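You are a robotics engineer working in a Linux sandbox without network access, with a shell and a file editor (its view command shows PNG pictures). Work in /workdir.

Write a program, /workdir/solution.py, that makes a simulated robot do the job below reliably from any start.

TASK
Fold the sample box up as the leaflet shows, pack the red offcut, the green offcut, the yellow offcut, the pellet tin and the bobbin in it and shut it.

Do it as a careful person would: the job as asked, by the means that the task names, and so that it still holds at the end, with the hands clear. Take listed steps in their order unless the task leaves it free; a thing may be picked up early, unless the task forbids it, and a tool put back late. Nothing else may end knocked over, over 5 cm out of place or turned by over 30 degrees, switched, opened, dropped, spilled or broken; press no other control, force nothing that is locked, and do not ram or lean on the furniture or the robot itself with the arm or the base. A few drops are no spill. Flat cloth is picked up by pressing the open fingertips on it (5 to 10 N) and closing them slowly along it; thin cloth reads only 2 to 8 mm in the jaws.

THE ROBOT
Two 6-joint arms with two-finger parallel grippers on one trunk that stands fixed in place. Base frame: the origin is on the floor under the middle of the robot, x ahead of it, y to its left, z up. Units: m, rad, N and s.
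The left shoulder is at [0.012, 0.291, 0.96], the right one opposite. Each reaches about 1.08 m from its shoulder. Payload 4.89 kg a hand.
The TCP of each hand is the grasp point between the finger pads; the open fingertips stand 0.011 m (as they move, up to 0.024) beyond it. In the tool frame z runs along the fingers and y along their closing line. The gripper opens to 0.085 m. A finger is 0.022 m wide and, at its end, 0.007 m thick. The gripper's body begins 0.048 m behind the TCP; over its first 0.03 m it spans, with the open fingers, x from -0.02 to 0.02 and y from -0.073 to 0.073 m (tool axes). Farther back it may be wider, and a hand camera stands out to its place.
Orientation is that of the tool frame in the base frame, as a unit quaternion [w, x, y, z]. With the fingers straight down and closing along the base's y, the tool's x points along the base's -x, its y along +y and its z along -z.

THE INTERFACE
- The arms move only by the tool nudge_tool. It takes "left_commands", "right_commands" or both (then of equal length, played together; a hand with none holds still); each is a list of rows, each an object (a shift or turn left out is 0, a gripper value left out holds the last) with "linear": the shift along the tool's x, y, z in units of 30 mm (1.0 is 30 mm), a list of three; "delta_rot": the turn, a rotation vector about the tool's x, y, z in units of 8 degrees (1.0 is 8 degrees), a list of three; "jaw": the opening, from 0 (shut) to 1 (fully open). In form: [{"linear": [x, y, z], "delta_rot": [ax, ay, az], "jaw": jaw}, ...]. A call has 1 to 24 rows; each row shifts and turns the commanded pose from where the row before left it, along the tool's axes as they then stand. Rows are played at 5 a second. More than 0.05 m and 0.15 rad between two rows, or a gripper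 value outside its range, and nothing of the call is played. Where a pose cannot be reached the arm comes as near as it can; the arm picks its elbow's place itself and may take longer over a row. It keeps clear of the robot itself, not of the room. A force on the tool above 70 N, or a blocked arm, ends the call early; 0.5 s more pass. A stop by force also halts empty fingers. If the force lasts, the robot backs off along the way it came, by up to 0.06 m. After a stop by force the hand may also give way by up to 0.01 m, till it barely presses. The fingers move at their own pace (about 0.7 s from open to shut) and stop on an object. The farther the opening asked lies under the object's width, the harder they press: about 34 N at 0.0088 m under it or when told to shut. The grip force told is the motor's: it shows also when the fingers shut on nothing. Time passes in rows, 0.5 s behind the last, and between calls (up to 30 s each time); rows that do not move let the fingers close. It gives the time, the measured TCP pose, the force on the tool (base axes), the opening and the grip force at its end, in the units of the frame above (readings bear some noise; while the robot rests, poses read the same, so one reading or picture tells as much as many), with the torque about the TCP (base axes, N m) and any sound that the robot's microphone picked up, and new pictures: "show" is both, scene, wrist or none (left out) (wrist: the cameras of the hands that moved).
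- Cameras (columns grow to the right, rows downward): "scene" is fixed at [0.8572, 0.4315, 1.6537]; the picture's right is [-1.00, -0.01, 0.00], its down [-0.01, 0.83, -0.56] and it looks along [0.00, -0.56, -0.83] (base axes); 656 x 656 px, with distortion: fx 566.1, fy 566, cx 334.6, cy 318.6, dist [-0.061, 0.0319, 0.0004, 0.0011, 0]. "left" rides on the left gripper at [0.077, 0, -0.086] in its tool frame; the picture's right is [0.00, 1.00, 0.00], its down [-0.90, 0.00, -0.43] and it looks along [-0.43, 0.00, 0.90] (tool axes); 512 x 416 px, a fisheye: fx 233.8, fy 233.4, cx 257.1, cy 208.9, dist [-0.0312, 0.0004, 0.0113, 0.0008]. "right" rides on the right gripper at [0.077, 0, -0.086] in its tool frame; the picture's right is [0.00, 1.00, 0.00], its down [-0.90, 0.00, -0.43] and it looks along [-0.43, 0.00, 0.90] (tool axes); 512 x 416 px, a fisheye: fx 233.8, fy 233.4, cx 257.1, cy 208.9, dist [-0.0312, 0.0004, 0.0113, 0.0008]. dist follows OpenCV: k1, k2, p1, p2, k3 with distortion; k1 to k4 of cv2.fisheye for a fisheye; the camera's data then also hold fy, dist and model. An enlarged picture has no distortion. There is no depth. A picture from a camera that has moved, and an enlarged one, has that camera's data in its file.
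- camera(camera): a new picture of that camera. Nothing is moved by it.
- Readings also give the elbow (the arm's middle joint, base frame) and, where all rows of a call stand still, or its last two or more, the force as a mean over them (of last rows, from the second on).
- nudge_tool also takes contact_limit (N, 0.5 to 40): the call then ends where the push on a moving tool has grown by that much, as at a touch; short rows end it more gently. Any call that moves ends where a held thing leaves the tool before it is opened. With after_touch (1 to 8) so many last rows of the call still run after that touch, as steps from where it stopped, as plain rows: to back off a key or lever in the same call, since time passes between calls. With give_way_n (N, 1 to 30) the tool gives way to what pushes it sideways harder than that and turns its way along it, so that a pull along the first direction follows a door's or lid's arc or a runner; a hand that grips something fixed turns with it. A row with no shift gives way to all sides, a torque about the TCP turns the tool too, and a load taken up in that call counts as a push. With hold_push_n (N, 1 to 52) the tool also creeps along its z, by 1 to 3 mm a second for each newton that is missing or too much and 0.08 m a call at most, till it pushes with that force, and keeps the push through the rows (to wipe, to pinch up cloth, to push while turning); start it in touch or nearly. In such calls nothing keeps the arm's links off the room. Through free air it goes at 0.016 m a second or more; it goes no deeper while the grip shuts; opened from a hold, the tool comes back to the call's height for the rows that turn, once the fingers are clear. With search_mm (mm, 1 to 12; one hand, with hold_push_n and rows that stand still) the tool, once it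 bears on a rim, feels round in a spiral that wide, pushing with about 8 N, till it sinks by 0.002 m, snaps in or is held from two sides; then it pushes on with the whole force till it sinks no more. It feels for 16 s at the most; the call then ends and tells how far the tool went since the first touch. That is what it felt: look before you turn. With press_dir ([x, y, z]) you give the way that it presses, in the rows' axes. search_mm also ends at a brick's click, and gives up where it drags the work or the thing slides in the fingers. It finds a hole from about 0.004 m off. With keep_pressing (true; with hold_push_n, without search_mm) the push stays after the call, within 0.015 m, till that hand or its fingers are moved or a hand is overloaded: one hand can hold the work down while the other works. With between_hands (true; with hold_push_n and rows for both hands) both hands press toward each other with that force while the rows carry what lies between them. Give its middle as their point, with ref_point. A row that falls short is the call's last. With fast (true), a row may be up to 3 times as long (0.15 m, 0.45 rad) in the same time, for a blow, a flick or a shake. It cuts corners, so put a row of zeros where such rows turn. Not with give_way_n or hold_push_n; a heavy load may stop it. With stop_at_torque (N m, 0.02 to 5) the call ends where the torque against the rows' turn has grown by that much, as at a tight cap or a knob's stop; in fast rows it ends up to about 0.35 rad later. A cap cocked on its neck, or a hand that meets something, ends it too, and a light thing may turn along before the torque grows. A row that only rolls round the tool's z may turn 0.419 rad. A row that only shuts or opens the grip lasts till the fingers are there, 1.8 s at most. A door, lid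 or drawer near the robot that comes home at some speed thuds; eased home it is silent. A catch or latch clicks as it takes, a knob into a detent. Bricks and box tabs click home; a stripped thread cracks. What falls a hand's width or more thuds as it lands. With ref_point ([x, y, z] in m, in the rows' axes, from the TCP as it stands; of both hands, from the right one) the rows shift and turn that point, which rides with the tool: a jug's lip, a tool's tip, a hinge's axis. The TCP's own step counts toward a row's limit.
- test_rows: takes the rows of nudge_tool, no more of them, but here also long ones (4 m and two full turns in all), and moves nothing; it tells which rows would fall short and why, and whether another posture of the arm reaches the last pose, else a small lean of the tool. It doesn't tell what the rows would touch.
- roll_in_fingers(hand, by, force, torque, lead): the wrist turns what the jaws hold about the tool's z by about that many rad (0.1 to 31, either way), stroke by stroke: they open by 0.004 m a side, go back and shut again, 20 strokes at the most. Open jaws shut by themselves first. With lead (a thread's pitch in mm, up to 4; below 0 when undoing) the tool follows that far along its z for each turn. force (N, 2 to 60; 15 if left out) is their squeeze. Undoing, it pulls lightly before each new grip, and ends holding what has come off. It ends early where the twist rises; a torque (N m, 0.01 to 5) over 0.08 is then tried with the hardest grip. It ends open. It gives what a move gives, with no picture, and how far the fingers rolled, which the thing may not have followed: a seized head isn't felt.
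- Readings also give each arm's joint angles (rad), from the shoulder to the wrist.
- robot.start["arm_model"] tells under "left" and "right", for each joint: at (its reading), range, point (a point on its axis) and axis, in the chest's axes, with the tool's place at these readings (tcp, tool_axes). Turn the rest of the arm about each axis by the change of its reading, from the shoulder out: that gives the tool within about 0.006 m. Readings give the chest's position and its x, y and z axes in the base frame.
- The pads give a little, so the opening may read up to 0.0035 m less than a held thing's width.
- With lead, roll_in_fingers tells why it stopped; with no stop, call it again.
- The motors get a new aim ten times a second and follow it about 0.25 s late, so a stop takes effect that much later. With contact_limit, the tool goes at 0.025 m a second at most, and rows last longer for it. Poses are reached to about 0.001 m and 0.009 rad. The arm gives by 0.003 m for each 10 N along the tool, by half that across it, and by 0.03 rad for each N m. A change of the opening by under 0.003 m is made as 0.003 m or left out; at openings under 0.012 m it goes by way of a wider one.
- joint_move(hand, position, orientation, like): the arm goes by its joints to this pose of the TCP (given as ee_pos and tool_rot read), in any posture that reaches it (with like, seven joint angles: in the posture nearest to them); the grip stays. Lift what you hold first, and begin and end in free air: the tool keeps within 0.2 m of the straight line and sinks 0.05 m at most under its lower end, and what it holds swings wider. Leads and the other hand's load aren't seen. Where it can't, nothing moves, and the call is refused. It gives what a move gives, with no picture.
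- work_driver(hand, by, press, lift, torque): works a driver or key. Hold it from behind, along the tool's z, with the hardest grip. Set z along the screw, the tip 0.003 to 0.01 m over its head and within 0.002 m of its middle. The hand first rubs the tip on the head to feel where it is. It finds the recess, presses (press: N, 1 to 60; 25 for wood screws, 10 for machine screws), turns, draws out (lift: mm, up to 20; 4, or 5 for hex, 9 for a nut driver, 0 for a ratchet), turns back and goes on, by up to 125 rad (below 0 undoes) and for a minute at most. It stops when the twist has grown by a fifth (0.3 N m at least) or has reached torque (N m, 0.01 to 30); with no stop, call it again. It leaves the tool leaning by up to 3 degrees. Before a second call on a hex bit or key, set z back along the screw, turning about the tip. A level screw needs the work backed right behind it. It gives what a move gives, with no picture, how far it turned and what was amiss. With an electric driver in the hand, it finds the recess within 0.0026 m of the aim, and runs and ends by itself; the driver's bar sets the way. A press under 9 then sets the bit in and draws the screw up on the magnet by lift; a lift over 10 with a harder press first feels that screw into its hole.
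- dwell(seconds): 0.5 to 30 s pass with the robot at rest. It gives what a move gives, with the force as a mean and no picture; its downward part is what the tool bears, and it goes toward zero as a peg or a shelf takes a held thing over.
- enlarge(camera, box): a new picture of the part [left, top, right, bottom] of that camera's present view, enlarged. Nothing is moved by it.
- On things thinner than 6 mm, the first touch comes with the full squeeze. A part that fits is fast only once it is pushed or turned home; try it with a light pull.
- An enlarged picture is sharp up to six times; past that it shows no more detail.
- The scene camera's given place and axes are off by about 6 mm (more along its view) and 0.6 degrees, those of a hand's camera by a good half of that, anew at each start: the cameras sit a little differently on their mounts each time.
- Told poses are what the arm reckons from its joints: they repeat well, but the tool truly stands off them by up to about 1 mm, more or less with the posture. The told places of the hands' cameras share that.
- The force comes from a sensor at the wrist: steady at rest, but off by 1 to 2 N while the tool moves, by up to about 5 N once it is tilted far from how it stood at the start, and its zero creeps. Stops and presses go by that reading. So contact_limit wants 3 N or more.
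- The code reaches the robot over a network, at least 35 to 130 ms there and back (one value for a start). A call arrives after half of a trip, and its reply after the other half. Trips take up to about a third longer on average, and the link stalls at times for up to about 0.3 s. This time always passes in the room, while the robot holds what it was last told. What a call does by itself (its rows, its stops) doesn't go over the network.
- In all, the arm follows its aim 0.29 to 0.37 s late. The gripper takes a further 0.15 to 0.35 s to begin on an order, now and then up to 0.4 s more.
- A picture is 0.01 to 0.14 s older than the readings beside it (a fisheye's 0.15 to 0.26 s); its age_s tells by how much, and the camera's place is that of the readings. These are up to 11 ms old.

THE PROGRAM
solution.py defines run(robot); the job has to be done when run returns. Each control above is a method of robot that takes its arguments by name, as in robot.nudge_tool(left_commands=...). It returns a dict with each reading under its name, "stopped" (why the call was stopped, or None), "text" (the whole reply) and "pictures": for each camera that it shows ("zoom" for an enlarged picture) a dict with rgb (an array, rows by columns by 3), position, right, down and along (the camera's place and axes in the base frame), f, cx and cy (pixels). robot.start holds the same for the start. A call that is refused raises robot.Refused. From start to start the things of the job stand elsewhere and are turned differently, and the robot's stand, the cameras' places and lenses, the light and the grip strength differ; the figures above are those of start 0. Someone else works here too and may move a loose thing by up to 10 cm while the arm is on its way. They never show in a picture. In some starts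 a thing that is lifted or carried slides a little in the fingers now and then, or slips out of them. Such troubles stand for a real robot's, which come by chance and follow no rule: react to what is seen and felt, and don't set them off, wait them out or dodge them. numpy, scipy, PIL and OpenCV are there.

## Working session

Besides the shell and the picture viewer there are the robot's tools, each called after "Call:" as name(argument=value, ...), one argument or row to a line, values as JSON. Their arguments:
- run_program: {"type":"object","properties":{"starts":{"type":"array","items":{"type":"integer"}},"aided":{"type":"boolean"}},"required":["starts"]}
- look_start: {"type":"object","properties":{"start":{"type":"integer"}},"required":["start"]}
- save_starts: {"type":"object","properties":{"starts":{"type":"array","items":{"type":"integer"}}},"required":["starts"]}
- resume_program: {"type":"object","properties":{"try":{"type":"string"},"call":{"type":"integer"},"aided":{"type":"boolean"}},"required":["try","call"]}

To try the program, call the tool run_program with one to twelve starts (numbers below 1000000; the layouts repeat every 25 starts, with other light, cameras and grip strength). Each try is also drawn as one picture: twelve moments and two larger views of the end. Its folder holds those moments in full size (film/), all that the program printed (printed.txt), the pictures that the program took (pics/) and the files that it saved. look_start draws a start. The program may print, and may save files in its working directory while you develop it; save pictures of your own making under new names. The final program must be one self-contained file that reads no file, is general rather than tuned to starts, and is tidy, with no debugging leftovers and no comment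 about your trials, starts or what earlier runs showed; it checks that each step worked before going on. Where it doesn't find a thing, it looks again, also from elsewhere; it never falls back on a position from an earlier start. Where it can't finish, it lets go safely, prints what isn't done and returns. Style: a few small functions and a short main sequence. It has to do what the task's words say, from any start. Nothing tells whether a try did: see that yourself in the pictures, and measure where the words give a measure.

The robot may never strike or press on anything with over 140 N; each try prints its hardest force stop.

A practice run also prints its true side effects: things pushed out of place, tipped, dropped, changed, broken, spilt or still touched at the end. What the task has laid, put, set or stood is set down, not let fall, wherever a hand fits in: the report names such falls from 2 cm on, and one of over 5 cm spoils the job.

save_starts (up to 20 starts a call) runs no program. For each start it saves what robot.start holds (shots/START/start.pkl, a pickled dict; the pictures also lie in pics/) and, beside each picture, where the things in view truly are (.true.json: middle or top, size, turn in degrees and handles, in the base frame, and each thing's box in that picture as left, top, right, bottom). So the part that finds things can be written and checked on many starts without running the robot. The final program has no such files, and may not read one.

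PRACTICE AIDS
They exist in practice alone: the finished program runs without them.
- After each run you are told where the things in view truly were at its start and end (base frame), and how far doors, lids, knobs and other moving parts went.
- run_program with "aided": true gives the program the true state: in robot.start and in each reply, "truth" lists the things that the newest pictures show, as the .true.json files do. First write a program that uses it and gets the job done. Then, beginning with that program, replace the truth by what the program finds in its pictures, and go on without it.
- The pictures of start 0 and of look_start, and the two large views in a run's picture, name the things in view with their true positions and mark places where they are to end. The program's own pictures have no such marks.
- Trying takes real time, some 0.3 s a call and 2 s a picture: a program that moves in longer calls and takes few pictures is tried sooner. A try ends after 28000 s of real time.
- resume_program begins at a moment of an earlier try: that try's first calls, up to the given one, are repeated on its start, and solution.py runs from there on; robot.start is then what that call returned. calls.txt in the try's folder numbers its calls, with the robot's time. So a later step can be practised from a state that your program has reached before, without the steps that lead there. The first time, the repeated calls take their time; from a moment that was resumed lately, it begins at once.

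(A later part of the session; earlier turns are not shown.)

```bash
cd /workdir; cat src/a_geometry.py src/b_vision.py
```

```text
"""Fold the sample box, pack the five things in it and shut it.

Lengths are in mm and angles in degrees. The box frame lies in the middle of the box's floor, on the
table: X points away from the robot, Y toward the lid, Z up.
"""
import re
from itertools import product

import cv2
import numpy as np
from scipy.optimize import least_squares
from scipy.spatial.transform import Rotation

X, Y, Z = np.eye(3)
OPEN = 85.0          # widest opening of the jaws
CARD = 3.0           # thickness of the card
REACH = 895.0        # radius round an arm's first axis within which it works with upright fingers
NEAR, FAR = -1, 1    # signs of X
FRONT, BACK = -1, 1  # signs of Y


class Trouble(Exception):
    """A move did not go as planned; the step may be tried again."""


class Unfinished(Exception):
    """A step cannot be done."""


# ---------------------------------------------------------------- geometry

def vec(*values):
    return np.array(values, float)


def unit(v):
    return v / np.linalg.norm(v)


def cos_sin(angle):
    return vec(np.cos(np.radians(angle)), np.sin(np.radians(angle)))


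def turn(axis, angle):
    return cv2.Rodrigues(unit(axis) * np.radians(angle))[0]


def turn_between(a, b):
    """Rotation vector (rad, in the axes of a) that takes orientation a to b."""
    return Rotation.from_matrix(a.T @ b).as_rotvec()


def upright(camera_side):
    """Tool orientation with the fingers straight down and the camera on the given side."""
    return np.column_stack([camera_side, np.cross(-Z, camera_side), -Z])


def tip_length(width):
    """How far the fingertips stand beyond the TCP at this opening."""
    return np.sqrt(57.1 ** 2 - (width / 2 - 5.9) ** 2) - 32.8


def along_outline(corners, spacing):
    """Evenly spaced points on a counter-clockwise polygon, and the outward normal at each."""
    points, normals = [], []
    for a, b in zip(corners, np.roll(corners, -1, axis=0)):
        count = int(np.ceil(np.linalg.norm(b - a) / spacing))
        points += [a + (b - a) * i / count for i in range(count)]
        normals += [np.cross(unit(b - a), Z)] * count
    return np.array(points), np.array(normals)


# ---------------------------------------------------------------- the box

class Panel:
    """One panel of the flat blank: it hangs on its parent by a crease and lies along 'out' from it."""

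    def __init__(self, parent, crease, out, corners):
        self.parent, self.out = parent, out
        self.hinge, self.axis = out * crease + Z * CARD / 2, np.cross(out, Z)
        corners = np.array([(x, y, CARD / 2) for x, y in corners])
        if np.cross(corners, np.roll(corners, -1, axis=0)).sum(0)[2] < 0:
            corners = corners[::-1]
        self.rim, self.normals = along_outline(corners, 7)
        self.middles = (self.rim + np.roll(self.rim, -1, axis=0)) / 2


def mirrored(half):
    return half + [(-x, y) for x, y in reversed(half)]


def side(sx):
    return f"{'near' if sx == NEAR else 'far'} side"


def ear(sx, sy):
    return f"{'near' if sx == NEAR else 'far'} {'front' if sy == FRONT else 'back'} ear"


def wing(sx):
    return f"{'near' if sx == NEAR else 'far'} wing"


def blank_panels():
    panels = {
        'floor': Panel(None, 0, Y, mirrored([(91.5, -81.5), (91.5, 81.5)])),
        'front wall': Panel('floor', 81.5, -Y, mirrored([(93, -81.5), (93, -130.4)])),
        'wall top': Panel('front wall', 130.4, -Y, mirrored([(93, -130.4), (93, -137.5)])),
        'inner wall': Panel('wall top', 137.5, -Y, mirrored(
            [(89, -137.5), (86, -185), (67, -185), (67, -188), (34, -188), (34, -185)])),
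        'back wall': Panel('floor', 81.5, Y, mirrored([(92.5, 81.5), (92.5, 130.5)])),
        'lid': Panel('back wall', 130.5, Y, mirrored([(88.5, 130.5), (88.5, 283.5)])),
        'flap': Panel('lid', 283.5, Y, mirrored([(84, 283.5), (84, 287), (72, 324)]))}
    wing_corners = [(86.8, 138), (88.5, 138), (102, 143), (114, 154), (123, 168), (128.5, 183), (128.5, 263),
                    (89.5, 279), (86.8, 279)]
    for sx in (NEAR, FAR):
        def placed(corners, sy=1):
            return [(sx * x, sy * y) for x, y in corners]
        panels[side(sx)] = Panel('floor', 91.3, sx * X, placed([(91.3, -79.5), (140.5, -79.5), (140.5, 79.5), (91.3, 79.5)]))
        for sy, corner, end in ((FRONT, 118.5, 139), (BACK, 115, 135.5)):
            corners = [(94.5, 78), (139, 78), (139, corner), (128.5, end), (94.5, end)]
            panels[ear(sx, sy)] = Panel(side(sx), 78, sy * Y, placed(corners, sy))
        panels[wing(sx)] = Panel('lid', 86.8, sx * X, placed(wing_corners))
    return panels


PANELS = blank_panels()


class Box:
    """Where the box lies (x, y, yaw, on a table of some height) and how far each crease is folded."""

    def __init__(self, pose, table, angles=None):
        self.pose, self.table = vec(*pose), table
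        self.angles = dict(angles or dict.fromkeys(PANELS, 0.0))
        self.axes, self.origin = turn(Z, self.pose[2]), vec(*self.pose[:2], table)

    def changed(self, pose=None, angles=()):
        return Box(self.pose if pose is None else pose, self.table, {**self.angles, **dict(angles)})

    def to_base(self, points):
        return np.asarray(points, float) @ self.axes.T + self.origin

    def to_local(self, points):
        return (points - self.origin) @ self.axes

    def frames(self):
        """For each panel, the rotation and shift that take it from the flat blank to the base frame."""
        frames = {None: (self.axes, self.origin)}
        for name, panel in PANELS.items():
            axes, shift = frames[panel.parent]
            fold = turn(panel.axis, self.angles[name])
            frames[name] = axes @ fold, shift + axes @ (panel.hinge - fold @ panel.hinge)
        return frames

    def rim(self):
        """Points along the edges of all panels, in the base frame."""
        frames = self.frames()
        return np.vstack([panel.rim @ frames[name][0].T + frames[name][1] for name, panel in PANELS.items()])

    def aim(self, tip, axes, width=0.0, across=0.0):
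        """Waypoint that puts the point 'across' from the middle of the fingertips at 'tip' (box frame)."""
        axes = self.axes @ axes
        return self.to_base(tip) - axes @ vec(0, across, tip_length(width)), axes, width


# ---------------------------------------------------------------- seeing

# Colours as (log red/green, log blue/green), counted from the colour of the table.
HUES = {'table': (0, 0), 'card': (0.32, -0.39), 'grey': (0.2, -0.14), 'red': (1.0, -0.17),
        'green': (-0.38, -0.47), 'yellow': (0.32, -1.05), 'blue': (-0.4, 0.47)}


class View:
    """A hand camera's picture, with the camera's pose and a mask for each colour."""

    def __init__(self, picture, mount, tint, table):
        self.picture, self.mount = picture, mount
        self.told_axes = np.column_stack([picture[key] for key in ('right', 'down', 'along')])
        rgb = picture['rgb'].astype(np.float32) + 4
        smooth = cv2.GaussianBlur(rgb, (0, 0), 0.6)
        hue = np.log(smooth[..., ::2] / smooth[..., 1:2])
        self.tint = self.table_tint(hue, table) if tint is None else tint
        nearest = np.argmin([((hue - self.tint - h) ** 2).sum(-1) for h in HUES.values()], axis=0)
        lit = smooth.max(-1) > 42
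        self.mask = {name: ((nearest == i) & lit).astype(np.float32) for i, name in enumerate(HUES)}
        self.warmth = (rgb[..., 0] / np.exp(self.tint[0]) - rgb[..., 2] / np.exp(self.tint[1])).astype(np.float32)
        self.light = smooth[..., 1] / np.percentile(smooth[..., 1][lit], 75)

    def table_tint(self, hue, table):
        """The table's colour in this camera: the commonest one that has the card's colour beside it."""
        ground = np.dstack([*np.meshgrid(np.arange(650, 1000, 4), np.arange(-500, 400, 4)), np.full((225, 88), table)])
        pixels = self.project(ground)
        bright = self.sample(self.picture['rgb'][..., 1], pixels) > 70
        counts, edges, _ = np.histogram2d(*self.sample(hue, pixels)[bright].T, bins=200, range=[(-1, 1)] * 2)
        counts = cv2.GaussianBlur(counts, (0, 0), 2)
        card = np.roll(counts, [-round(100 * h) for h in HUES['card']], axis=(0, 1))
        return edges[list(np.unravel_index(np.argmax(counts * (card + 0.01)), counts.shape))] + 0.005

    def camera(self):
        """Position and axes of the camera, corrected by the error of its mount (mm, degrees)."""
        return (1000 * np.asarray(self.picture['position']) + self.told_axes @ self.mount[:3],
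                self.told_axes @ cv2.Rodrigues(np.radians(self.mount[3:]))[0])

    def project(self, points):
        position, axes = self.camera()
        q, lens = (points - position) @ axes, self.picture
        radius = np.hypot(q[..., 0], q[..., 1]) + 1e-9
        angle = np.minimum(np.arctan2(radius, q[..., 2]), 1.5)
        scale = angle * np.polyval([*lens['dist'][::-1], 1], angle ** 2) / radius
        return np.stack([lens['cx'] + lens['f'] * scale * q[..., 0], lens['cy'] + lens['fy'] * scale * q[..., 1]], -1)

    @staticmethod
    def sample(image, pixels):
        return cv2.remap(image, pixels.astype(np.float32), None, cv2.INTER_LINEAR)

    def from_above(self, colour, grid, height):
        """The mask of a colour, as it falls on a level plane."""
        return self.sample(self.mask[colour], self.project(grid.points(height)))

    def silhouette(self, box):
        mask = np.zeros(self.light.shape, np.uint8)
        frames = box.frames()
        for name, panel in PANELS.items():
            axes, shift = frames[name]
            for depth in (-CARD / 2, 0, CARD / 2):
                outline = self.project((panel.rim + depth * Z) @ axes.T + shift)
                cv2.fillPoly(mask, [np.round(outline * 16).astype(np.int32)], 1, shift=4)
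        return mask

    def agreement(self, box):
        """Card pixels that the box's silhouette covers, less the table pixels that it covers."""
        return float((self.silhouette(box) * (self.mask['card'] - self.mask['table'])).sum())

    def misfit(self, box):
        """Table seen well inside the box's silhouette and card seen well outside it, per card seen inside."""
        covered = self.silhouette(box)
        inside, near, around = (change(covered, np.ones((size, size))) for change, size in (
            (cv2.erode, 5), (cv2.dilate, 5), (cv2.dilate, 41)))
        card = self.mask['card']
        return ((self.mask['table'] * inside).sum() + (card * (around - near)).sum()) / ((card * covered).sum() + 1)

    def edge_matches(self, box, reach):
        """For each panel: points of its silhouette edges, the nearby card-to-table edge pixels, and their normals."""
        covered, frames, position = self.silhouette(box), box.frames(), self.camera()[0]
        steps = np.arange(-reach - 4, reach + 4.1, 0.5)
        matches = []
        for name, panel in PANELS.items():
            axes, shift = frames[name]
            sight = (position - shift) @ axes - panel.middles
            edge_on = np.sign((sight * panel.normals).sum(1))
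            flat = panel.middles - np.outer(edge_on * np.sign(sight[:, 2]), Z * CARD / 2)
            pixels, ahead, inward = (self.project(p @ axes.T + shift) for p in (
                flat, flat + np.cross(Z, panel.normals), panel.middles - panel.normals * CARD / 2))
            normals = (ahead - pixels)[:, ::-1] * (1, -1)
            normals *= (np.sign(((pixels - inward) * normals).sum(1)) / np.linalg.norm(normals, axis=1))[:, None]
            lines = pixels[:, None] + steps[:, None] * normals[:, None]
            free = ~self.sample(covered, lines)[:, (steps > 2) & (steps < 5.5)].any(1)
            card, table, warmth = (self.sample(m, lines) for m in (self.mask['card'], self.mask['table'], self.warmth))
            edge = (card[:, :-16] + card[:, 3:-13] > 1.5) & (table[:, 13:-3] + table[:, 16:] > 1.5)
            drop = np.where(edge, warmth[:, 6:-10] - warmth[:, 10:-6], 0)
            found = free & (drop.max(1) > 4)
            if found.any():
                weight = np.maximum(drop - 0.5 * drop.max(1, keepdims=True), 0)[found]
                offset = weight @ steps[8:-8] / weight.sum(1)
                matches.append((name, flat[found], pixels[found] + offset[:, None] * normals[found], normals[found]))
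        return matches


class Grid:
    """A level raster round a centre; its rows run along x, its columns along y."""

    def __init__(self, centre, half, cell):
        self.cell = cell
        self.x, self.y = (c + np.arange(-h, h + cell / 2, cell) for c, h in zip(centre, half))

    def points(self, height):
        x, y = np.meshgrid(self.x, self.y, indexing='ij')
        return np.dstack([x, y, np.full_like(x, height)])

    def index(self, points):
        return (points[..., :2] - (self.x[0], self.y[0])) / self.cell

    def lookup(self, image, points):
        row, column = np.moveaxis(np.round(self.index(points)).astype(int), -1, 0)
        return image[np.clip(row, 0, len(self.x) - 1), np.clip(column, 0, len(self.y) - 1)]

    def peak(self, score):
        row, column = np.unravel_index(np.argmax(score), score.shape)
        return score[row, column], vec(self.x[row], self.y[column])


SEEN = 0.5   # the score from which a thing counts as seen
BENCH = Grid((860, 0), (380, 760), 4)


def search_box(view, box, yaws):
    """Coarse pose of the box: its outline from this viewpoint is tried all over the bench."""
    card, table = (view.from_above(colour, BENCH, box.table) for colour in ('card', 'table'))
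    position, window, best = view.camera()[0], Grid((0, 0), (400, 400), BENCH.cell), (-np.inf, None)
    for yaw in yaws:
        turned = box.changed((*box.pose[:2], yaw))
        template, frames = np.zeros((len(window.x), len(window.y)), np.float32), turned.frames()
        for name, panel in PANELS.items():
            ray = panel.rim @ frames[name][0].T + frames[name][1] - position
            shadow = position + ray * (box.table - position[2]) / np.minimum(ray[:, 2:], -20)
            cv2.fillPoly(template, [np.round(window.index(shadow - box.origin)[:, ::-1]).astype(np.int32)], 1)
        score, place = BENCH.peak(cv2.filter2D(card - table, -1, template, borderType=cv2.BORDER_CONSTANT))
        best = max(best, (score, (*place, yaw)), key=lambda b: b[0])
    return box.changed(best[1])


def scan_angle(view, box, name):
    """The box with this crease folded as far as best agrees with the picture."""
    trials = [box.changed(angles={name: angle}) for angle in (box.angles[name], *range(0, 111, 6))]
    return max(trials, key=lambda b: view.agreement(b) - 0.3 * abs(b.angles[name] - box.angles[name]))


def fit_box(views, box, slack, mounts=()):
    """Fit the pose, the creases named in slack (with their spread) and the given camera mounts to the card's edges.

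    Returns the box, the number of edge points that lie on its outline, and their share of those found."""
    names, believed = list(slack), box
    start = np.r_[box.pose, [box.angles[n] for n in names], np.zeros(6 * len(mounts))]
    spread = np.r_[30, 30, 10, [slack[n] for n in names], [4, 4, 4, 0.4, 0.4, 0.4] * len(mounts)]

    def unpack(values):
        for mount, value in zip(mounts, values[3 + len(names):].reshape(-1, 6)):
            mount[:] = value
        return believed.changed(values[:3], zip(names, values[3:]))

    def misses(values, matches):
        frames = unpack(values).frames()
        return np.concatenate([
            ((view.project(np.vstack([p @ frames[n][0].T + frames[n][1] for n, p, _, _ in found]))
              - np.vstack([m[2] for m in found])) * np.vstack([m[3] for m in found])).sum(1)
            for view, found in zip(views, matches) if found] + [np.zeros(0)])

    values = start
    for reach in (14, 8, 4, 3):
        matches = [view.edge_matches(unpack(values), reach) for view in views]
        soft = reach / 6
        values = least_squares(lambda v: np.r_[soft * np.arctan(misses(v, matches) / soft), (v - start) / spread],
                               values, x_scale=spread, max_nfev=12).x
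    close = abs(misses(values, matches)) < 1.2
    return unpack(values), close.sum(), close.sum() / max(len(close), 1)


class Thing:
    """Something to be packed, and its place in the box. An offcut lies on its side; the others stand."""

    def __init__(self, name, colour, width, height, slot):
        self.name, self.colour, self.width, self.height, self.slot = name, colour, width, height, vec(*slot, CARD)
        self.lying = 'offcut' in name
        self.foot, self.yaw, self.packed = None, 0.0, False

    def spine(self):
        """Points on the ground that the thing reaches half its width beyond."""
        return self.foot + np.outer(np.linspace(-42, 42, 5) * self.lying, turn(Z, self.yaw) @ X)

    def regions(self, offsets, yaw):
        """Which of these offsets from its middle fall on its coloured parts, and which on its white part."""
        along, across = np.moveaxis(offsets[..., :2] @ turn(Z, yaw)[:2, :2], -1, 0)
        if self.lying:
            body = (abs(across) < 11) & (abs(along) < 49)
            return [body & (along > 21), body & (along < -21)], body & (abs(along) < 17)
        radius = np.hypot(along, across)
        if self.colour == 'red':
            return [radius < 17], (radius > 18) & (radius < 22)
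        return [radius < 22], None


def things_to_pack():
    return [Thing('red offcut', 'red', 24, 24, (-25, 42)), Thing('green offcut', 'green', 24, 24, (-25, 3)),
            Thing('yellow offcut', 'yellow', 24, 24, (-25, -36)), Thing('pellet tin', 'red', 44, 30, (52, -31)),
            Thing('bobbin', 'blue', 46, 30, (52, 32))]


def find_thing(view, thing, grid, ground):
    """How well the thing shows in the picture (about 0.5 to 1 if it does), its foot and its yaw."""
    level = ground + (thing.height / 2 if thing.lying else thing.height)
    colour = view.from_above(thing.colour, grid, level)
    white = view.from_above('grey', grid, level) * (view.sample(view.light, view.project(grid.points(level))) > 0.75)
    window, best = Grid((0, 0), (60, 60), grid.cell).points(0), (0, None, 0)

    def share(image, region):
        return cv2.filter2D(image, -1, region / region.sum(dtype=np.float32), borderType=cv2.BORDER_CONSTANT)

    for yaw in range(-90, 90, 6) if thing.lying else (0,):
        coloured, label = thing.regions(window, yaw)
        shares = [share(colour, region) for region in coloured]
        if label is not None:
            shares.append(share(white, label) - share(colour, label))
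        score, place = grid.peak(0.7 * np.min(shares, axis=0) + 0.3 * np.mean(shares, axis=0))
        best = max(best, (score, place, yaw), key=lambda b: b[0])
    score, place, yaw = best
    if score < 0.1:
        return 0, None, 0
    fine = Grid(place, (66, 66), 1)
    colour, points = view.from_above(thing.colour, fine, level), fine.points(level)
    for _ in range(2):
        spots = [colour * cv2.dilate(region.astype(np.uint8), np.ones((11, 11))) + 1e-9
                 for region in thing.regions(points[..., :2] - place, yaw)[0]]
        middles = [np.average(points, axis=(0, 1), weights=np.dstack([spot] * 3))[:2] for spot in spots]
        place = np.mean(middles, axis=0)
        yaw = np.degrees(np.arctan2(*(middles[0] - middles[-1])[::-1]))
    if thing.lying:
        # The upper side of a cylinder, which is the one seen, seems shifted along it away from the camera.
        axis, sight = cos_sin(yaw), vec(*place, level) - view.camera()[0]
        place = place - axis * 9.4 * (sight[:2] @ axis) / np.hypot(sight[2], sight[:2] @ cos_sin(yaw + 90))
    return score, vec(*place, ground), yaw
```

```bash
cd /workdir; cat src/c_hand.py src/d_job.py
```

```text
# ---------------------------------------------------------------- moving

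class Arm:
    """Kinematics of one arm, to tell beforehand whether a pose can be reached."""

    def __init__(self, start, name):
        model, joints = start['arm_model'][name], [0, 1, 3, 4, 5, 6]
        chest, chest_axes = np.array(start['chest position']), np.array(start['chest axes'])
        self.limits = np.array(model['range'])[joints] - np.array(model['at'])[joints, None] + (0.12, -0.12)
        self.points = 1000 * (np.array(model['point'])[joints] @ chest_axes + chest)
        self.axes = np.array(model['axis'])[joints] @ chest_axes
        self.tcp = read_pose(start, name)

    def reaches(self, position, axes):
        angles = np.zeros(6)
        for _ in range(40):
            fold, shift, points, spins = np.eye(3), np.zeros(3), [], []
            for angle, point, axis in zip(angles, self.points, self.axes):
                points.append(fold @ point + shift)
                spins.append(fold @ axis)
                joint = cv2.Rodrigues(axis * angle)[0]
                fold, shift = fold @ joint, shift + fold @ (point - joint @ point)
            tcp = fold @ self.tcp[0] + shift
            miss = np.r_[position - tcp, 300 * cv2.Rodrigues(axes @ (fold @ self.tcp[1]).T)[0].ravel()]
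            if np.linalg.norm(miss) < 0.5:
                return True
            jacobian = np.vstack([np.cross(spins, tcp - np.array(points)).T, 300 * np.array(spins).T])
            change = jacobian.T @ np.linalg.solve(jacobian @ jacobian.T + 200 * np.eye(6), miss)
            angles = np.clip(angles + change * min(1, 0.4 / abs(change).max()), *self.limits.T)
        return False

    def radius(self, points):
        return np.linalg.norm((points - self.points[0])[..., :2], axis=-1)


def read_pose(reply, name):
    w, x, y, z = reply[f'{name}_tool_rot']
    return 1000 * np.array(reply[f'{name}_ee_pos']), Rotation.from_quat([x, y, z, w]).as_matrix()


def wrist_yaw(axes):
    """How far the hand is turned from having its camera toward the robot."""
    return np.degrees(np.arctan2(-axes[1, 0], -axes[0, 0]))


class Hand:
    """One hand. A waypoint is (TCP position, tool axes, opening); 'end' is the end of the box that it works at."""

    def __init__(self, robot, name, end):
        self.robot, self.name, self.end = robot, name, end
        self.reply, self.arm = robot.start, Arm(robot.start, name)
        self.aim = (*self.pose(), OPEN)
        self.mount, self.tint, self.last_view = np.zeros(6), None, None
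        self.pinning, self.load, self.clicks = None, None, 0

    def pose(self):
        return read_pose(self.reply, self.name)

    def opening(self):
        return 1000 * self.reply[f'{self.name}_grip_width']

    def force(self):
        return np.array(self.reply[f'{self.name}_ft_force'])

    def tip(self):
        position, axes = self.pose()
        return position + axes[:, 2] * tip_length(self.opening())

    def sync(self):
        self.aim = (*self.pose(), self.aim[2])

    def rows(self, way, step):
        """The way cut into rows, each with the waypoint that it leads to and that waypoint's place in the way."""
        position, axes, _ = self.aim
        for index, (goal, goal_axes, width) in enumerate(way):
            swing = turn_between(axes, goal_axes)
            count = max(1, int(np.ceil(max(np.linalg.norm(goal - position) / step, np.linalg.norm(swing) / 0.14) - 1e-6)))
            shift = (goal - position) / count
            for _ in range(count):
                row = {'linear': (shift @ axes / 30).tolist(), 'delta_rot': (np.degrees(swing) / count / 8).tolist(),
                       'jaw': float(np.clip(width / OPEN, 0, 1))}
                position, axes = position + shift, axes @ cv2.Rodrigues(swing / count)[0]
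                yield row, (position, axes, width), index

    def move(self, *way, step=40, **options):
        """Follow the waypoints at 'step' mm a row. Returns whether a contact_limit ended the move."""
        plan, self.last_view, self.pinning = list(self.rows(way, step)), None, None
        for first in range(0, len(plan), 24):
            part = plan[first:first + 24]
            self.reply = self.robot.nudge_tool(**{f'{self.name}_commands': [p[0] for p in part]}, **options)
            self.clicks += sum(line.count('click') for line in self.reply['text'].splitlines() if 'heard' in line)
            self.aim, stopped = part[-1][1], self.reply['stopped']
            if stopped:
                row = re.search(r'row (\d+)', stopped)
                _, self.aim, index = part[min(int(row[1]), len(part)) - 1 if row else -1]
                self.sync()
                if 'contact_limit' in options and 'changed by' in stopped:
                    return True
                if 'left the tool' in stopped and self.load is None:
                    return self.move(*way[index:], step=step, **options)
                raise Trouble(f'{self.name} hand {stopped}')
            if 'short by' in self.reply['text'] and np.linalg.norm(self.pose()[0] - self.aim[0]) > 4:
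                self.sync()
                raise Trouble(f'the {self.name} hand cannot reach its goal')
        return False

    def descend(self, goal, limit=8):
        """Go gently to a waypoint where nothing should be in the way."""
        if self.move(goal, step=5, contact_limit=limit):
            raise Trouble(f'the {self.name} hand met something on its way down')

    def grip(self, width):
        self.move(*[(*self.aim[:2], width)] * 2)

    def press(self, force):
        """Press straight down, and go on pressing until this hand is moved again."""
        self.move(*[self.aim] * 3, hold_push_n=force, keep_pressing=True, press_dir=(-Z @ self.aim[1]).tolist())
        self.sync()

    def rise(self, by):
        self.move((self.aim[0] + by * Z, *self.aim[1:]), step=25)
        self.sync()

    def travel(self, goal, height):
        """Go through free air, across at this height or above, and come to rest at the goal."""
        position, axes, width = self.aim
        if np.linalg.norm(goal[0] - position) < 1 and np.linalg.norm(turn_between(axes, goal[1])) < 0.01:
            return self.grip(goal[2]) if goal[2] != width else None
        start, end = (vec(*p[:2], max(p[2], height)) for p in (position, goal[0]))
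        way = [(start, axes, width)] if start[2] > position[2] else []
        yaws = wrist_yaw(axes), wrist_yaw(goal[1])
        if abs(yaws[0] - yaws[1]) > 120:
            way.append(((start + end) / 2, turn(Z, np.mean(yaws)) @ upright(-X), goal[2]))
        if end[2] > goal[0][2]:
            way.append((end, *goal[1:]))
        self.move(*way, goal, goal)
        miss = self.pose()[0] - goal[0]
        if np.linalg.norm(miss) > 2.5 or np.linalg.norm(turn_between(self.pose()[1], goal[1])) > 0.025:
            self.sync()
            self.move(goal, goal)
            if np.linalg.norm(self.pose()[0] - goal[0]) > 6:
                self.sync()
                raise Trouble(f'the {self.name} hand does not get to its goal')

    def view(self, table):
        if self.last_view is None:
            self.last_view = View(self.robot.camera(camera=self.name)['pictures'][self.name], self.mount, self.tint, table)
        return self.last_view


# ---------------------------------------------------------------- the workplace

PLAN = Grid((0, 70), (500, 560), 4)


def distance_outside_blank():
    """For each place round the flat blank (box frame), its distance from the room that folding needs."""
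    inside = np.zeros((len(PLAN.x), len(PLAN.y)), np.uint8)
    wrist_room = along_outline(vec((-100, 280, 0), (-65, 280, 0), (-65, 375, 0), (-100, 375, 0)), 50)[0]
    for outline in [panel.rim for panel in PANELS.values()] + [wrist_room]:
        cv2.fillPoly(inside, [np.round(PLAN.index(outline)[:, ::-1]).astype(np.int32)], 1)
    return cv2.distanceTransform(1 - inside, cv2.DIST_L2, 5) * PLAN.cell


OUTSIDE = distance_outside_blank()


def gap_to(box, points):
    return PLAN.lookup(OUTSIDE, box.to_local(points))


class Job:
    """The two hands, and what is known of the box, the things and the table."""

    def __init__(self, robot):
        self.left, self.right = Hand(robot, 'left', BACK), Hand(robot, 'right', FRONT)
        self.hands = self.left, self.right
        self.box, self.things = Box((780, 0, 0), 740), things_to_pack()
        self.firm = {'floor'}   # creases that can no longer move
        self.edge = None        # x of the table's near edge
        self.free = None        # for each cell of BENCH, the distance to anything that is not bare table

    def other(self, hand):
        return self.right if hand is self.left else self.left

    def go(self, hand, goal):
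        """Travel to a waypoint, high enough to clear the things and the parts of the box along the way."""
        rim, a, b = self.box.rim(), hand.aim[0][:2], goal[0][:2]
        along = np.clip((rim[:, :2] - a) @ (b - a) / max((b - a) @ (b - a), 1), 0, 1)
        close = np.linalg.norm(rim[:, :2] - a - np.outer(along, b - a), axis=1) < 105
        hand.travel(goal, max([self.box.table + 30, *rim[close, 2]]) + 42)

    def release(self, hand):
        if hand.pinning is not None:
            hand.rise(90)

    def stand_aside(self, hand):
        self.release(hand)
        if self.box.to_local(hand.aim[0])[1] * hand.end < 290:
            self.go(hand, self.box.aim((-60, 310 * hand.end, 200), upright(hand.end * Y), OPEN))

    def recognise(self, view, creases=(), yaws=range(-40, 41, 4)):
        """Update the box from a picture; 'creases' may have been folded since. Returns whether it was seen well."""
        for lost in (False, True):
            box = search_box(view, self.box, self.box.pose[2] + np.array(yaws)) if lost else self.box
            for name in creases:
                box = scan_angle(view, box, name)
            slack = {name: 5 for name, angle in box.angles.items() if (angle or name in creases) and name not in self.firm}
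            box, count, share = fit_box([view], box, slack)
            if count >= 35 and share > 0.55 and view.misfit(box) < 0.03:
                self.box = box.changed(angles={name: 0.0 for name in creases if box.angles[name] < 5})
                return True
        return False

    def look(self, hand, *creases, y=None):
        """Measure the box with this hand's camera, from elsewhere if it does not show well."""
        y = 70 * hand.end if y is None else y
        for x, z in ((-10, 160), (-60, 230), (-120, 320)):
            self.go(hand, self.box.aim((x, y, z), upright(hand.end * Y), OPEN))
            if self.recognise(hand.view(self.box.table), creases):
                return
        raise Trouble('the box is not seen well')

    def survey_views(self):
        """Pictures of the whole bench, from one pair of viewpoints after another."""
        for x, y, lean in ((680, 270, 10), (740, 380, 20), (620, 170, 0)):
            for hand in self.hands:
                self.release(hand)
                self.go(hand, (vec(x, y * hand.end, 1090), turn(Y, -lean) @ upright(-X), OPEN))
            yield [hand.view(self.box.table) for hand in self.hands]

    def survey(self, wanted):
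        """Find the wanted things and the bare table."""
        missing, bare = list(wanted), 0
        for views in self.survey_views():
            bare = np.maximum(bare, np.max([view.from_above('table', BENCH, self.box.table) for view in views], axis=0))
            for thing in list(missing):
                score, foot, yaw = max((find_thing(view, thing, BENCH, self.box.table) for view in views), key=lambda f: f[0])
                if score > SEEN:
                    thing.foot, thing.yaw = foot, yaw
                    missing.remove(thing)
            if not missing:
                bare = cv2.medianBlur((bare > 0.5).astype(np.uint8), 3)
                self.edge = BENCH.x[np.argmax(bare.mean(1) > 0.25)]
                self.free = cv2.distanceTransform(bare, cv2.DIST_L2, 5) * BENCH.cell
                return
        raise Unfinished(f'the {missing[0].name} is not found')

    def find_blank(self):
        for views in self.survey_views():
            if any(self.recognise(view, yaws=range(-180, 180, 5)) for view in views):
                for hand, view in zip(self.hands, views):
                    hand.tint = view.tint
                return
        raise Unfinished('the box is not found')

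    def feel_table(self):
        """Take the table's height from a touch on the floor of the blank."""
        hand = min(self.hands, key=lambda h: h.arm.radius(self.box.origin))
        self.go(hand, self.box.aim((-40, 20 * hand.end, 120), upright(-X), OPEN))
        self.recognise(hand.view(self.box.table))
        self.go(hand, self.box.aim((-40, 20 * hand.end, 25), upright(-X)))
        if not hand.move(self.box.aim((-40, 20 * hand.end, -25), upright(-X)), step=4, contact_limit=6):
            raise Trouble('the table is not felt')
        self.box = Box(self.box.pose, hand.tip()[2] - CARD, self.box.angles)
        hand.rise(60)

    def calibrate(self):
        """Find how each camera sits on its hand, from pictures of the flat blank taken from three sides."""
        views, centre = [], np.minimum(self.box.to_base((0, 50, 0))[:2], (730, np.inf))
        for hand in sorted(self.hands, key=lambda h: h.aim[0][2]):
            self.stand_aside(self.other(hand))
            for camera_side, height in ((-hand.end * Y, 130), (-X, 250), (hand.end * Y, 170)):
                self.go(hand, (vec(*centre, self.box.table + height), upright(camera_side), OPEN))
                views.append(hand.view(self.box.table))
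        box, count, share = fit_box(views, self.box, {}, [hand.mount for hand in self.hands])
        if count < 300 or share < 0.8 or max(view.misfit(box) for view in views) > 0.02:
            for hand in self.hands:
                hand.mount[:] = 0
            self.find_blank()
            raise Trouble('the pictures of the blank do not agree')
        self.box = box

    def stretch(self, box, hand):
        """How far past easy reach the folding goes if this hand raises the sides."""
        spots = [(hand, 123, 25 * hand.end), (self.right, 89, -42), (self.left, 89, 42), (self.left, 111, 240)]
        return max(h.arm.radius(box.to_base((x, y, 0))) for h, x, y in spots) - REACH

    def side_hand(self):
        return min(self.hands, key=lambda hand: self.stretch(self.box, hand))

    def loose_things(self):
        return [thing for thing in self.things if not thing.packed]

    def in_the_way(self, goal):
        """The things that the blank would brush on its way to this pose, or that would hinder the folding there."""
        path = [(self.box.changed(self.box.pose + (goal.pose - self.box.pose) * t), gap)
                for t, gap in ((0.25, 3), (0.5, 6), (0.75, 10), (1, 26))]
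        return [thing for thing in self.loose_things()
                if any(gap_to(box, thing.spine()).min() < thing.width / 2 + gap for box, gap in path)]

    def awkwardness(self, box):
        """Zero for a pose within easy reach, square to the robot and well on the table."""
        overhang = self.edge - box.to_base([(-92, -82, 0), (-92, 283, 0)])[:, 0].min()
        return (8 * max(min(self.stretch(box, hand) for hand in self.hands), 0) + 3 * max(overhang + 10, 0)
                + 10 * max(abs(box.pose[2]) - 10, 0))

    def work_pose(self):
        poses = [self.box.changed(pose) for pose in product(range(690, 790, 10), range(-130, 131, 10), range(-10, 11, 5))]
        return min(poses + [self.box], key=lambda box: self.awkwardness(box) + 100 * len(self.in_the_way(box))
                   + 0.2 * np.linalg.norm((box.pose - self.box.pose) * (1, 1, 3))
                   + 0.5 * min(self.stretch(box, hand) for hand in self.hands))

    def slide(self, goal):
        """Press on the floor of the box with the open fingertips and draw it to the goal."""
        hand = min(self.hands, key=lambda h: h.arm.radius(self.box.origin) + h.arm.radius(goal.origin))
        self.stand_aside(self.other(hand))
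        for _ in range(4):
            self.look(hand, y=-10 * hand.end)
            if np.linalg.norm((goal.pose - self.box.pose) * (1, 1, 2)) < 7:
                return

            def tips(box, z):
                return box.aim((-15, 15, z), upright(-X), OPEN)
            self.go(hand, tips(self.box, 14))
            if not hand.move(tips(self.box, -5), step=3, contact_limit=4) or self.box.to_local(hand.tip())[2] > 7:
                raise Trouble('the floor of the box is not felt where it should be')
            z = self.box.to_local(hand.tip())[2] - 2.5
            hand.move(*[tips(self.box.changed(self.box.pose + (goal.pose - self.box.pose) * t), z)
                        for t in (0, 0.25, 0.5, 0.75, 1, 1)], step=10)
            hand.move(tips(goal, 60))
            self.box = goal
        raise Trouble('the box does not slide')

    def pin(self, hand, y, force, axes=None):
        """Hold the box down with this hand's shut fingers at (0, y), the hand leaning out of the other's way."""
        if hand.pinning == y and np.linalg.norm(self.box.to_local(hand.tip()) - (0, y, 3)) < 15:
            return
        self.stand_aside(self.other(hand))
        self.release(hand)
        self.look(hand)
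        axes = turn(X, -35 * hand.end) @ upright(-X) if axes is None else axes
        self.go(hand, self.box.aim((0, y, 55), axes))
        hand.descend(self.box.aim((0, y, 14), axes))
        hand.press(force)
        hand.pinning = y
        if abs(self.box.to_local(hand.tip())[2] - 7) > 6:
            raise Trouble('the box is not pinned')

    def recover(self):
        """Take both hands off the work: the working one first, then the one that holds the box down."""
        for hand in sorted(self.hands, key=lambda h: h.pinning is not None):
            hand.sync()
            if hand.load is not None:
                put_back(self, hand)
            if hand.aim[2] < 12 and hand.opening() > 2:
                hand.grip(hand.opening() + 14)
            height = self.box.to_local(hand.tip())[2]
            if height < 120:
                hand.rise(130 - height)


def attempt(job, what, action, *arguments, tries=3):
    """Do one step; after trouble, clear the hands and begin it again from what is then seen."""
    for _ in range(tries):
        try:
            return action(job, *arguments)
        except Trouble as trouble:
            print(f'{what}: {trouble}')
            job.recover()
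    raise Unfinished(f'{what} did not succeed')


def get_ready(job):
    job.find_blank()
    job.survey(job.things)
    job.feel_table()
    job.calibrate()


def make_room(job):
    """Bring the blank to where both hands can work on it, and put aside what lies in the way."""
    goal = job.work_pose()
    for thing in job.in_the_way(goal):
        put_aside(job, thing, goal)
    job.slide(goal)
```

```bash
cd /workdir; cat src/e_fold.py
```

```text
# ---------------------------------------------------------------- folding

class Crease:
    """Waypoints for folding a panel with one open finger: d is the distance out from the crease, z the height."""

    def __init__(self, box, name, along, camera_side, width=OPEN):
        self.box, self.out, self.width, self.level = box, PANELS[name].out, width, upright(camera_side)
        self.foot = PANELS[name].hinge * (1, 1, 0) + along * abs(PANELS[name].axis)
        self.outer = np.sign(self.level[:, 1] @ self.out)

    def at(self, d, z, lean=4, width=None, finger=1):
        """The tip of the outer finger (or, with finger=-1, the inner one) at (d, z); the hand leans outward."""
        width = self.width if width is None else width
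        axes = turn(np.cross(Z, self.out), lean) @ self.level
        return self.box.aim(self.foot + d * self.out + z * Z, axes, width, finger * self.outer * width / 2)

    def arc(self, radius, angle, lean=4, centre=0):
        d, z = radius * cos_sin(angle)
        return self.at(centre + d, CARD / 2 + z, lean)


def pry(job, hand, crease, length, centre=0):
    """Press a fingertip against the edge of a flat panel and carry it up, so that it stays ajar."""
    job.go(hand, crease.at(centre + length + 8, 40))
    hand.descend(crease.at(centre + length + 8, 7))
    hand.move(*[crease.at(centre + length + d, -2.5) for d in (8, 1, -7)],
              *[crease.arc(length - 7, angle, centre=centre) for angle in range(0, 51, 5)], step=5)
    hand.move(crease.arc(length, 42, centre=centre), crease.arc(length + 6, 30, centre=centre),
              crease.at(centre + length + 6, 3), step=10)


def fold(job, hand, name, least, action, y=None):
    """Fold one panel, unless it stands already, and see that it has stayed up by at least so much."""
    job.look(hand, name, y=y)
    if job.box.angles[name] < least:
        job.box = job.box.changed(angles=action(job.box.angles[name] < 14))
        job.look(hand, name, y=y)
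    if job.box.angles[name] < least:
        raise Trouble(f'the {name} stands at only {job.box.angles[name]:.0f} degrees')


def raise_side(job, hand, sx):
    """Card springs back, so the side is bent in as far as it goes."""
    def action(flat):
        crease = Crease(job.box, side(sx), 25 * hand.end, hand.end * Y)
        if flat:
            pry(job, hand, crease, 49.2)
        else:
            job.go(hand, crease.at(58, 60))
            hand.descend(crease.at(56, 4))
        hand.move(*[crease.at(*p) for p in ((45, 4), (41, 9), (34, 14), (19, 22), (4, 29), (-10, 33))],
                  crease.arc(37, 115), step=12)
        hand.move(*[crease.arc(37, angle) for angle in range(118, 156, 3)], contact_limit=5)
        hand.move(*[(hand.aim[0] - 3 * Z - 3 * job.box.axes @ crease.out, *hand.aim[1:])] * 20)
        hand.move(crease.at(-5, 33), crease.at(22, 33), crease.at(22, 75), step=12)
        return {side(sx): 79}

    job.pin(job.other(hand), -38 * hand.end, 40)
    fold(job, hand, side(sx), 66, action)


def turn_ear(job, hand, sx):
    """Sweep an ear round with one finger, then pinch it toward its side wall so that it stays square."""
    def finger(x, y, width, z=28):
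        return job.box.aim((sx * (x + width / 2), hand.end * y, z), upright(hand.end * Y), width)

    def action(_):
        job.go(hand, finger(128, 116, 0, 62))
        hand.descend(finger(128, 116, 0))
        hand.move(*[finger(*p) for p in ((103, 116, 0), (85, 117, 0), (76, 116, 15), (69, 114, 30), (62, 111, 45),
                                         (55, 104, 60), (52, 88, 60), (52, 70, 60), (56, 55, 48), (65, 45, 32))], step=8)
        pinch = [(69, 42, 23.5)] if hand.end == FRONT else [(76, 42, 18), (86, 42, 7), (89, 42, 0)]
        hand.move(*[finger(*p) for p in pinch + pinch[-1:] * 10], step=8)
        caught = hand.end == FRONT or hand.opening() > 6
        hand.move(*[finger(58, 42, 50)] * 3, finger(58, 42, 50, 80), step=20)
        return {ear(sx, hand.end): (88 if hand.end == FRONT else 97) * caught}

    job.pin(job.other(hand), -38 * hand.end, 40)
    fold(job, hand, ear(sx, hand.end), 50, action)


def raise_front_wall(job):
    """Pry up the far end of the front strip, get a finger under it and bend the wall upright."""
    hand = job.right

    def action(_):
        crease = Crease(job.box, 'front wall', 0, -X)
        pry(job, hand, crease, 55, centre=48.5)
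        hand.move(crease.arc(51, 1.5, centre=48.5),
                  *[crease.arc(48 - a / 8, a - 2, 4 + a / 6, centre=48.5) for a in range(8, 65, 8)],
                  crease.at(54, 30, 18), crease.at(58, 18, 32), crease.at(56, 6, 40), step=8)
        hand.move(crease.at(50, 6, 40), *[crease.arc(49, a, 40) for a in range(10, 51, 8)],
                  *[crease.arc(*p, 40) for p in ((47, 60), (43, 70), (38, 80))], *[crease.at(1, 30, 40)] * 14, step=6)
        hand.move(crease.at(30, 30, 30), crease.at(70, 45, 10), crease.at(75, 110, 0), step=15)
        return {'front wall': 44, 'wall top': 20, 'inner wall': 3}

    job.pin(job.left, 50, 40)
    fold(job, hand, 'front wall', 30, action, y=-110)


def square_sides(job):
    """Rock both sides upright by pressing their back ears down to the floor with the left fingertips."""
    def on_ear(sx, angle, lift):
        out, up = vec(40.5, -50) @ cos_sin(angle), vec(50, 40.5) @ cos_sin(angle)
        return vec(sx * (91.3 + out), 78, CARD / 2 + up + lift)

    def tips(near, far):
        across = unit(far - near)
        return job.box.aim((near + far) / 2, np.column_stack([Y, across, np.cross(Y, across)]),
                           min(OPEN, np.linalg.norm(far - near) - 13))

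    def near_only(angle, lift):
        return tips(on_ear(NEAR, angle, lift), on_ear(NEAR, angle, lift) + on_ear(FAR, 73, 9) - on_ear(NEAR, 91, 0))

    hand, near_down = job.left, on_ear(NEAR, 91, -3)
    job.stand_aside(job.right)
    job.release(hand)
    job.look(hand)
    job.go(hand, near_only(73, 25))
    hand.move(near_only(73, 8), *[near_only(angle, -3) for angle in range(73, 92, 3)],
              *[tips(near_down, on_ear(FAR, 73, lift)) for lift in (3, 0)],
              *[tips(near_down, on_ear(FAR, angle, -3)) for angle in range(73, 92, 2)], step=5)
    hand.press(9)
    hand.pinning = 78
    job.box = job.box.changed(angles={side(NEAR): 91, side(FAR): 91})
    job.look(job.right, side(NEAR), side(FAR), y=-130)
    if min(job.box.angles[side(sx)] for sx in (NEAR, FAR)) < 85:
        raise Trouble('the sides do not stand upright')


def pinch_front_wall(job):
    """Squeeze the foot of the inner wall against the front wall, which brings its tabs over their slots."""
    hand = job.right
    hand.move(*[job.box.aim((0, -78, 4), upright(-X), 0)] * 4)
    width = hand.opening()
    hand.grip(18)
    hand.move(job.box.aim((0, -78, 62), upright(-X), 18), step=12)
    return 7 < width < 13


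def roll_front_wall(job):
    """Roll the inner wall over the ears with one finger while the other backs the front wall."""
    hand = job.right
    square_sides(job)
    crease = Crease(job.box, 'front wall', 0, -X)

    def inner(d, z, lean, width=None):
        return crease.at(d, z, lean, width or (2.5 - d) / cos_sin(lean)[0], finger=-1)

    job.go(hand, inner(85, 110, 20, 60))
    hand.move(inner(80, 72, 35, 60))
    hand.move(*[inner(d, z, 35, 60) for d, z in ((57, 66), (38, 73), (20, 77), (0, 76))], inner(-18, 69, 35, 55),
              inner(-30, 61, 33, 48), inner(-36, 52, 30), inner(-36, 43, 26), inner(-33, 35, 22), step=6)
    hand.move(*[inner(*p) for p in ((-35, 29, 17), (-33, 21, 11), (-29, 13, 5), (-27, 7, 0), (-27, 4, -2), (-22, 4, -1.5),
                                    (-18, 4, -1), (-14, 4, -0.5), (-11, 4, 0))], step=5)
    if not pinch_front_wall(job):
        raise Trouble('the inner wall has not rolled in')
    job.box = job.box.changed(angles={'front wall': 90, 'wall top': 75, 'inner wall': 104})


def latch_front_wall(job):
    """Press the top of the rolled wall until its tabs click into the slots."""
    hand = job.right
    job.stand_aside(job.left)
    for x in (0, -45, 45):
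        job.go(hand, job.box.aim((x, -76, 64), upright(-X)))
        hand.move(job.box.aim((x, -76, 28), upright(-X)), step=3, contact_limit=28)
        hand.move(job.box.aim((x, -76, 80), upright(-X)))
        if hand.clicks:
            latched = {'front wall': 89.5, 'wall top': 94.5, 'inner wall': 84.7, side(NEAR): 90.8, side(FAR): 90.8,
                       ear(NEAR, FRONT): 90, ear(FAR, FRONT): 90}
            job.box = job.box.changed(angles=latched)
            job.firm.update(latched)
            return job.look(hand)
    job.look(hand)
    job.go(hand, job.box.aim((0, -74, 64), upright(-X), 34))
    hand.descend(job.box.aim((0, -74, 8), upright(-X), 34))
    pinch_front_wall(job)
    raise Trouble('the tabs have not clicked')


def crease_lid(job, name):
    """Bend a wing flat, so that it stays square, or the flap less far, so that it will press on the front wall."""
    hand, is_flap = job.left, name == 'flap'
    way = [(41, 3), (36, 7), (30, 11), (17, 18), (4, 25)]
    way += [(-6, 27)] if is_flap else [(-10, 28), (-20, 23), (-26, 16), (-29, 8), (-30, 2)]

    def action(flat):
        place = (0, -X) if is_flap else (243, Y)
        if flat:
            pry(job, hand, Crease(job.box, name, *place), 41.7)
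        crease = Crease(job.box, name, *place, width=45)
        job.go(hand, crease.at(52, 45))
        hand.descend(crease.at(50, 6))
        hand.move(crease.at(50, 3), *[crease.at(*p) for p in way + way[-1:] * 14], step=8)
        hand.move(*[crease.at(*p) for p in ([(22, 30), (22, 80)] if is_flap else [(-26, 16), (-12, 28), (10, 32), (10, 80)])],
                  step=12)
        return {name: 58 if is_flap else 98}

    job.pin(job.right, 175, 40)
    fold(job, hand, name, 48 if is_flap else 88, action, y=290)


def raise_back_wall(job):
    """Take the lid by its near wing and swing it up with the back wall; it then stays ajar."""
    hand = job.left

    def on_wing(angle, width=0, back=0):
        swing, axes = turn(X, angle), turn(Y, 6) @ turn(X, -45) @ upright(Y)
        tip = PANELS['back wall'].hinge + swing @ (vec(-83.3, 144, 17) - back * axes[:, 2])
        return (*job.box.aim(tip, swing @ axes)[:2], width)

    job.pin(job.right, -25, 20, turn(X, 25) @ upright(-Y))
    job.look(hand, 'back wall', y=200)
    angle = job.box.angles['back wall']
    job.go(hand, on_wing(angle, 30, 60))
    hand.descend(on_wing(angle, 30))
    hand.grip(0)
    if not 1.5 < hand.opening() < 6:
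        raise Trouble('the wing is not in the fingers')
    hand.move(*[on_wing(a) for a in [*np.arange(angle, 90, 5), *[90] * 10, *range(85, 44, -5)]])
    hand.grip(30)
    hand.move(on_wing(45, 30, 60), step=20)
    job.box = job.box.changed(angles={'back wall': 35})
    job.look(hand, 'back wall', y=130)
    if job.box.angles['back wall'] < 22:
        raise Trouble('the back wall has not stayed up')


def fold_box(job):
    first = job.side_hand()
    for sx in (NEAR, FAR):
        attempt(job, f'raising the {side(sx)}', raise_side, first, sx)
    for hand, sx in product((first, job.other(first)), (FAR, NEAR)):
        attempt(job, f'turning in the {ear(sx, hand.end)}', turn_ear, hand, sx)
    attempt(job, 'raising the front wall', raise_front_wall)
    attempt(job, 'rolling in the front wall', roll_front_wall)
    attempt(job, 'latching the front wall', latch_front_wall)
    for name in (wing(NEAR), wing(FAR), 'flap'):
        attempt(job, f'folding the {name}', crease_lid, name)
    attempt(job, 'raising the back wall', raise_back_wall)
```

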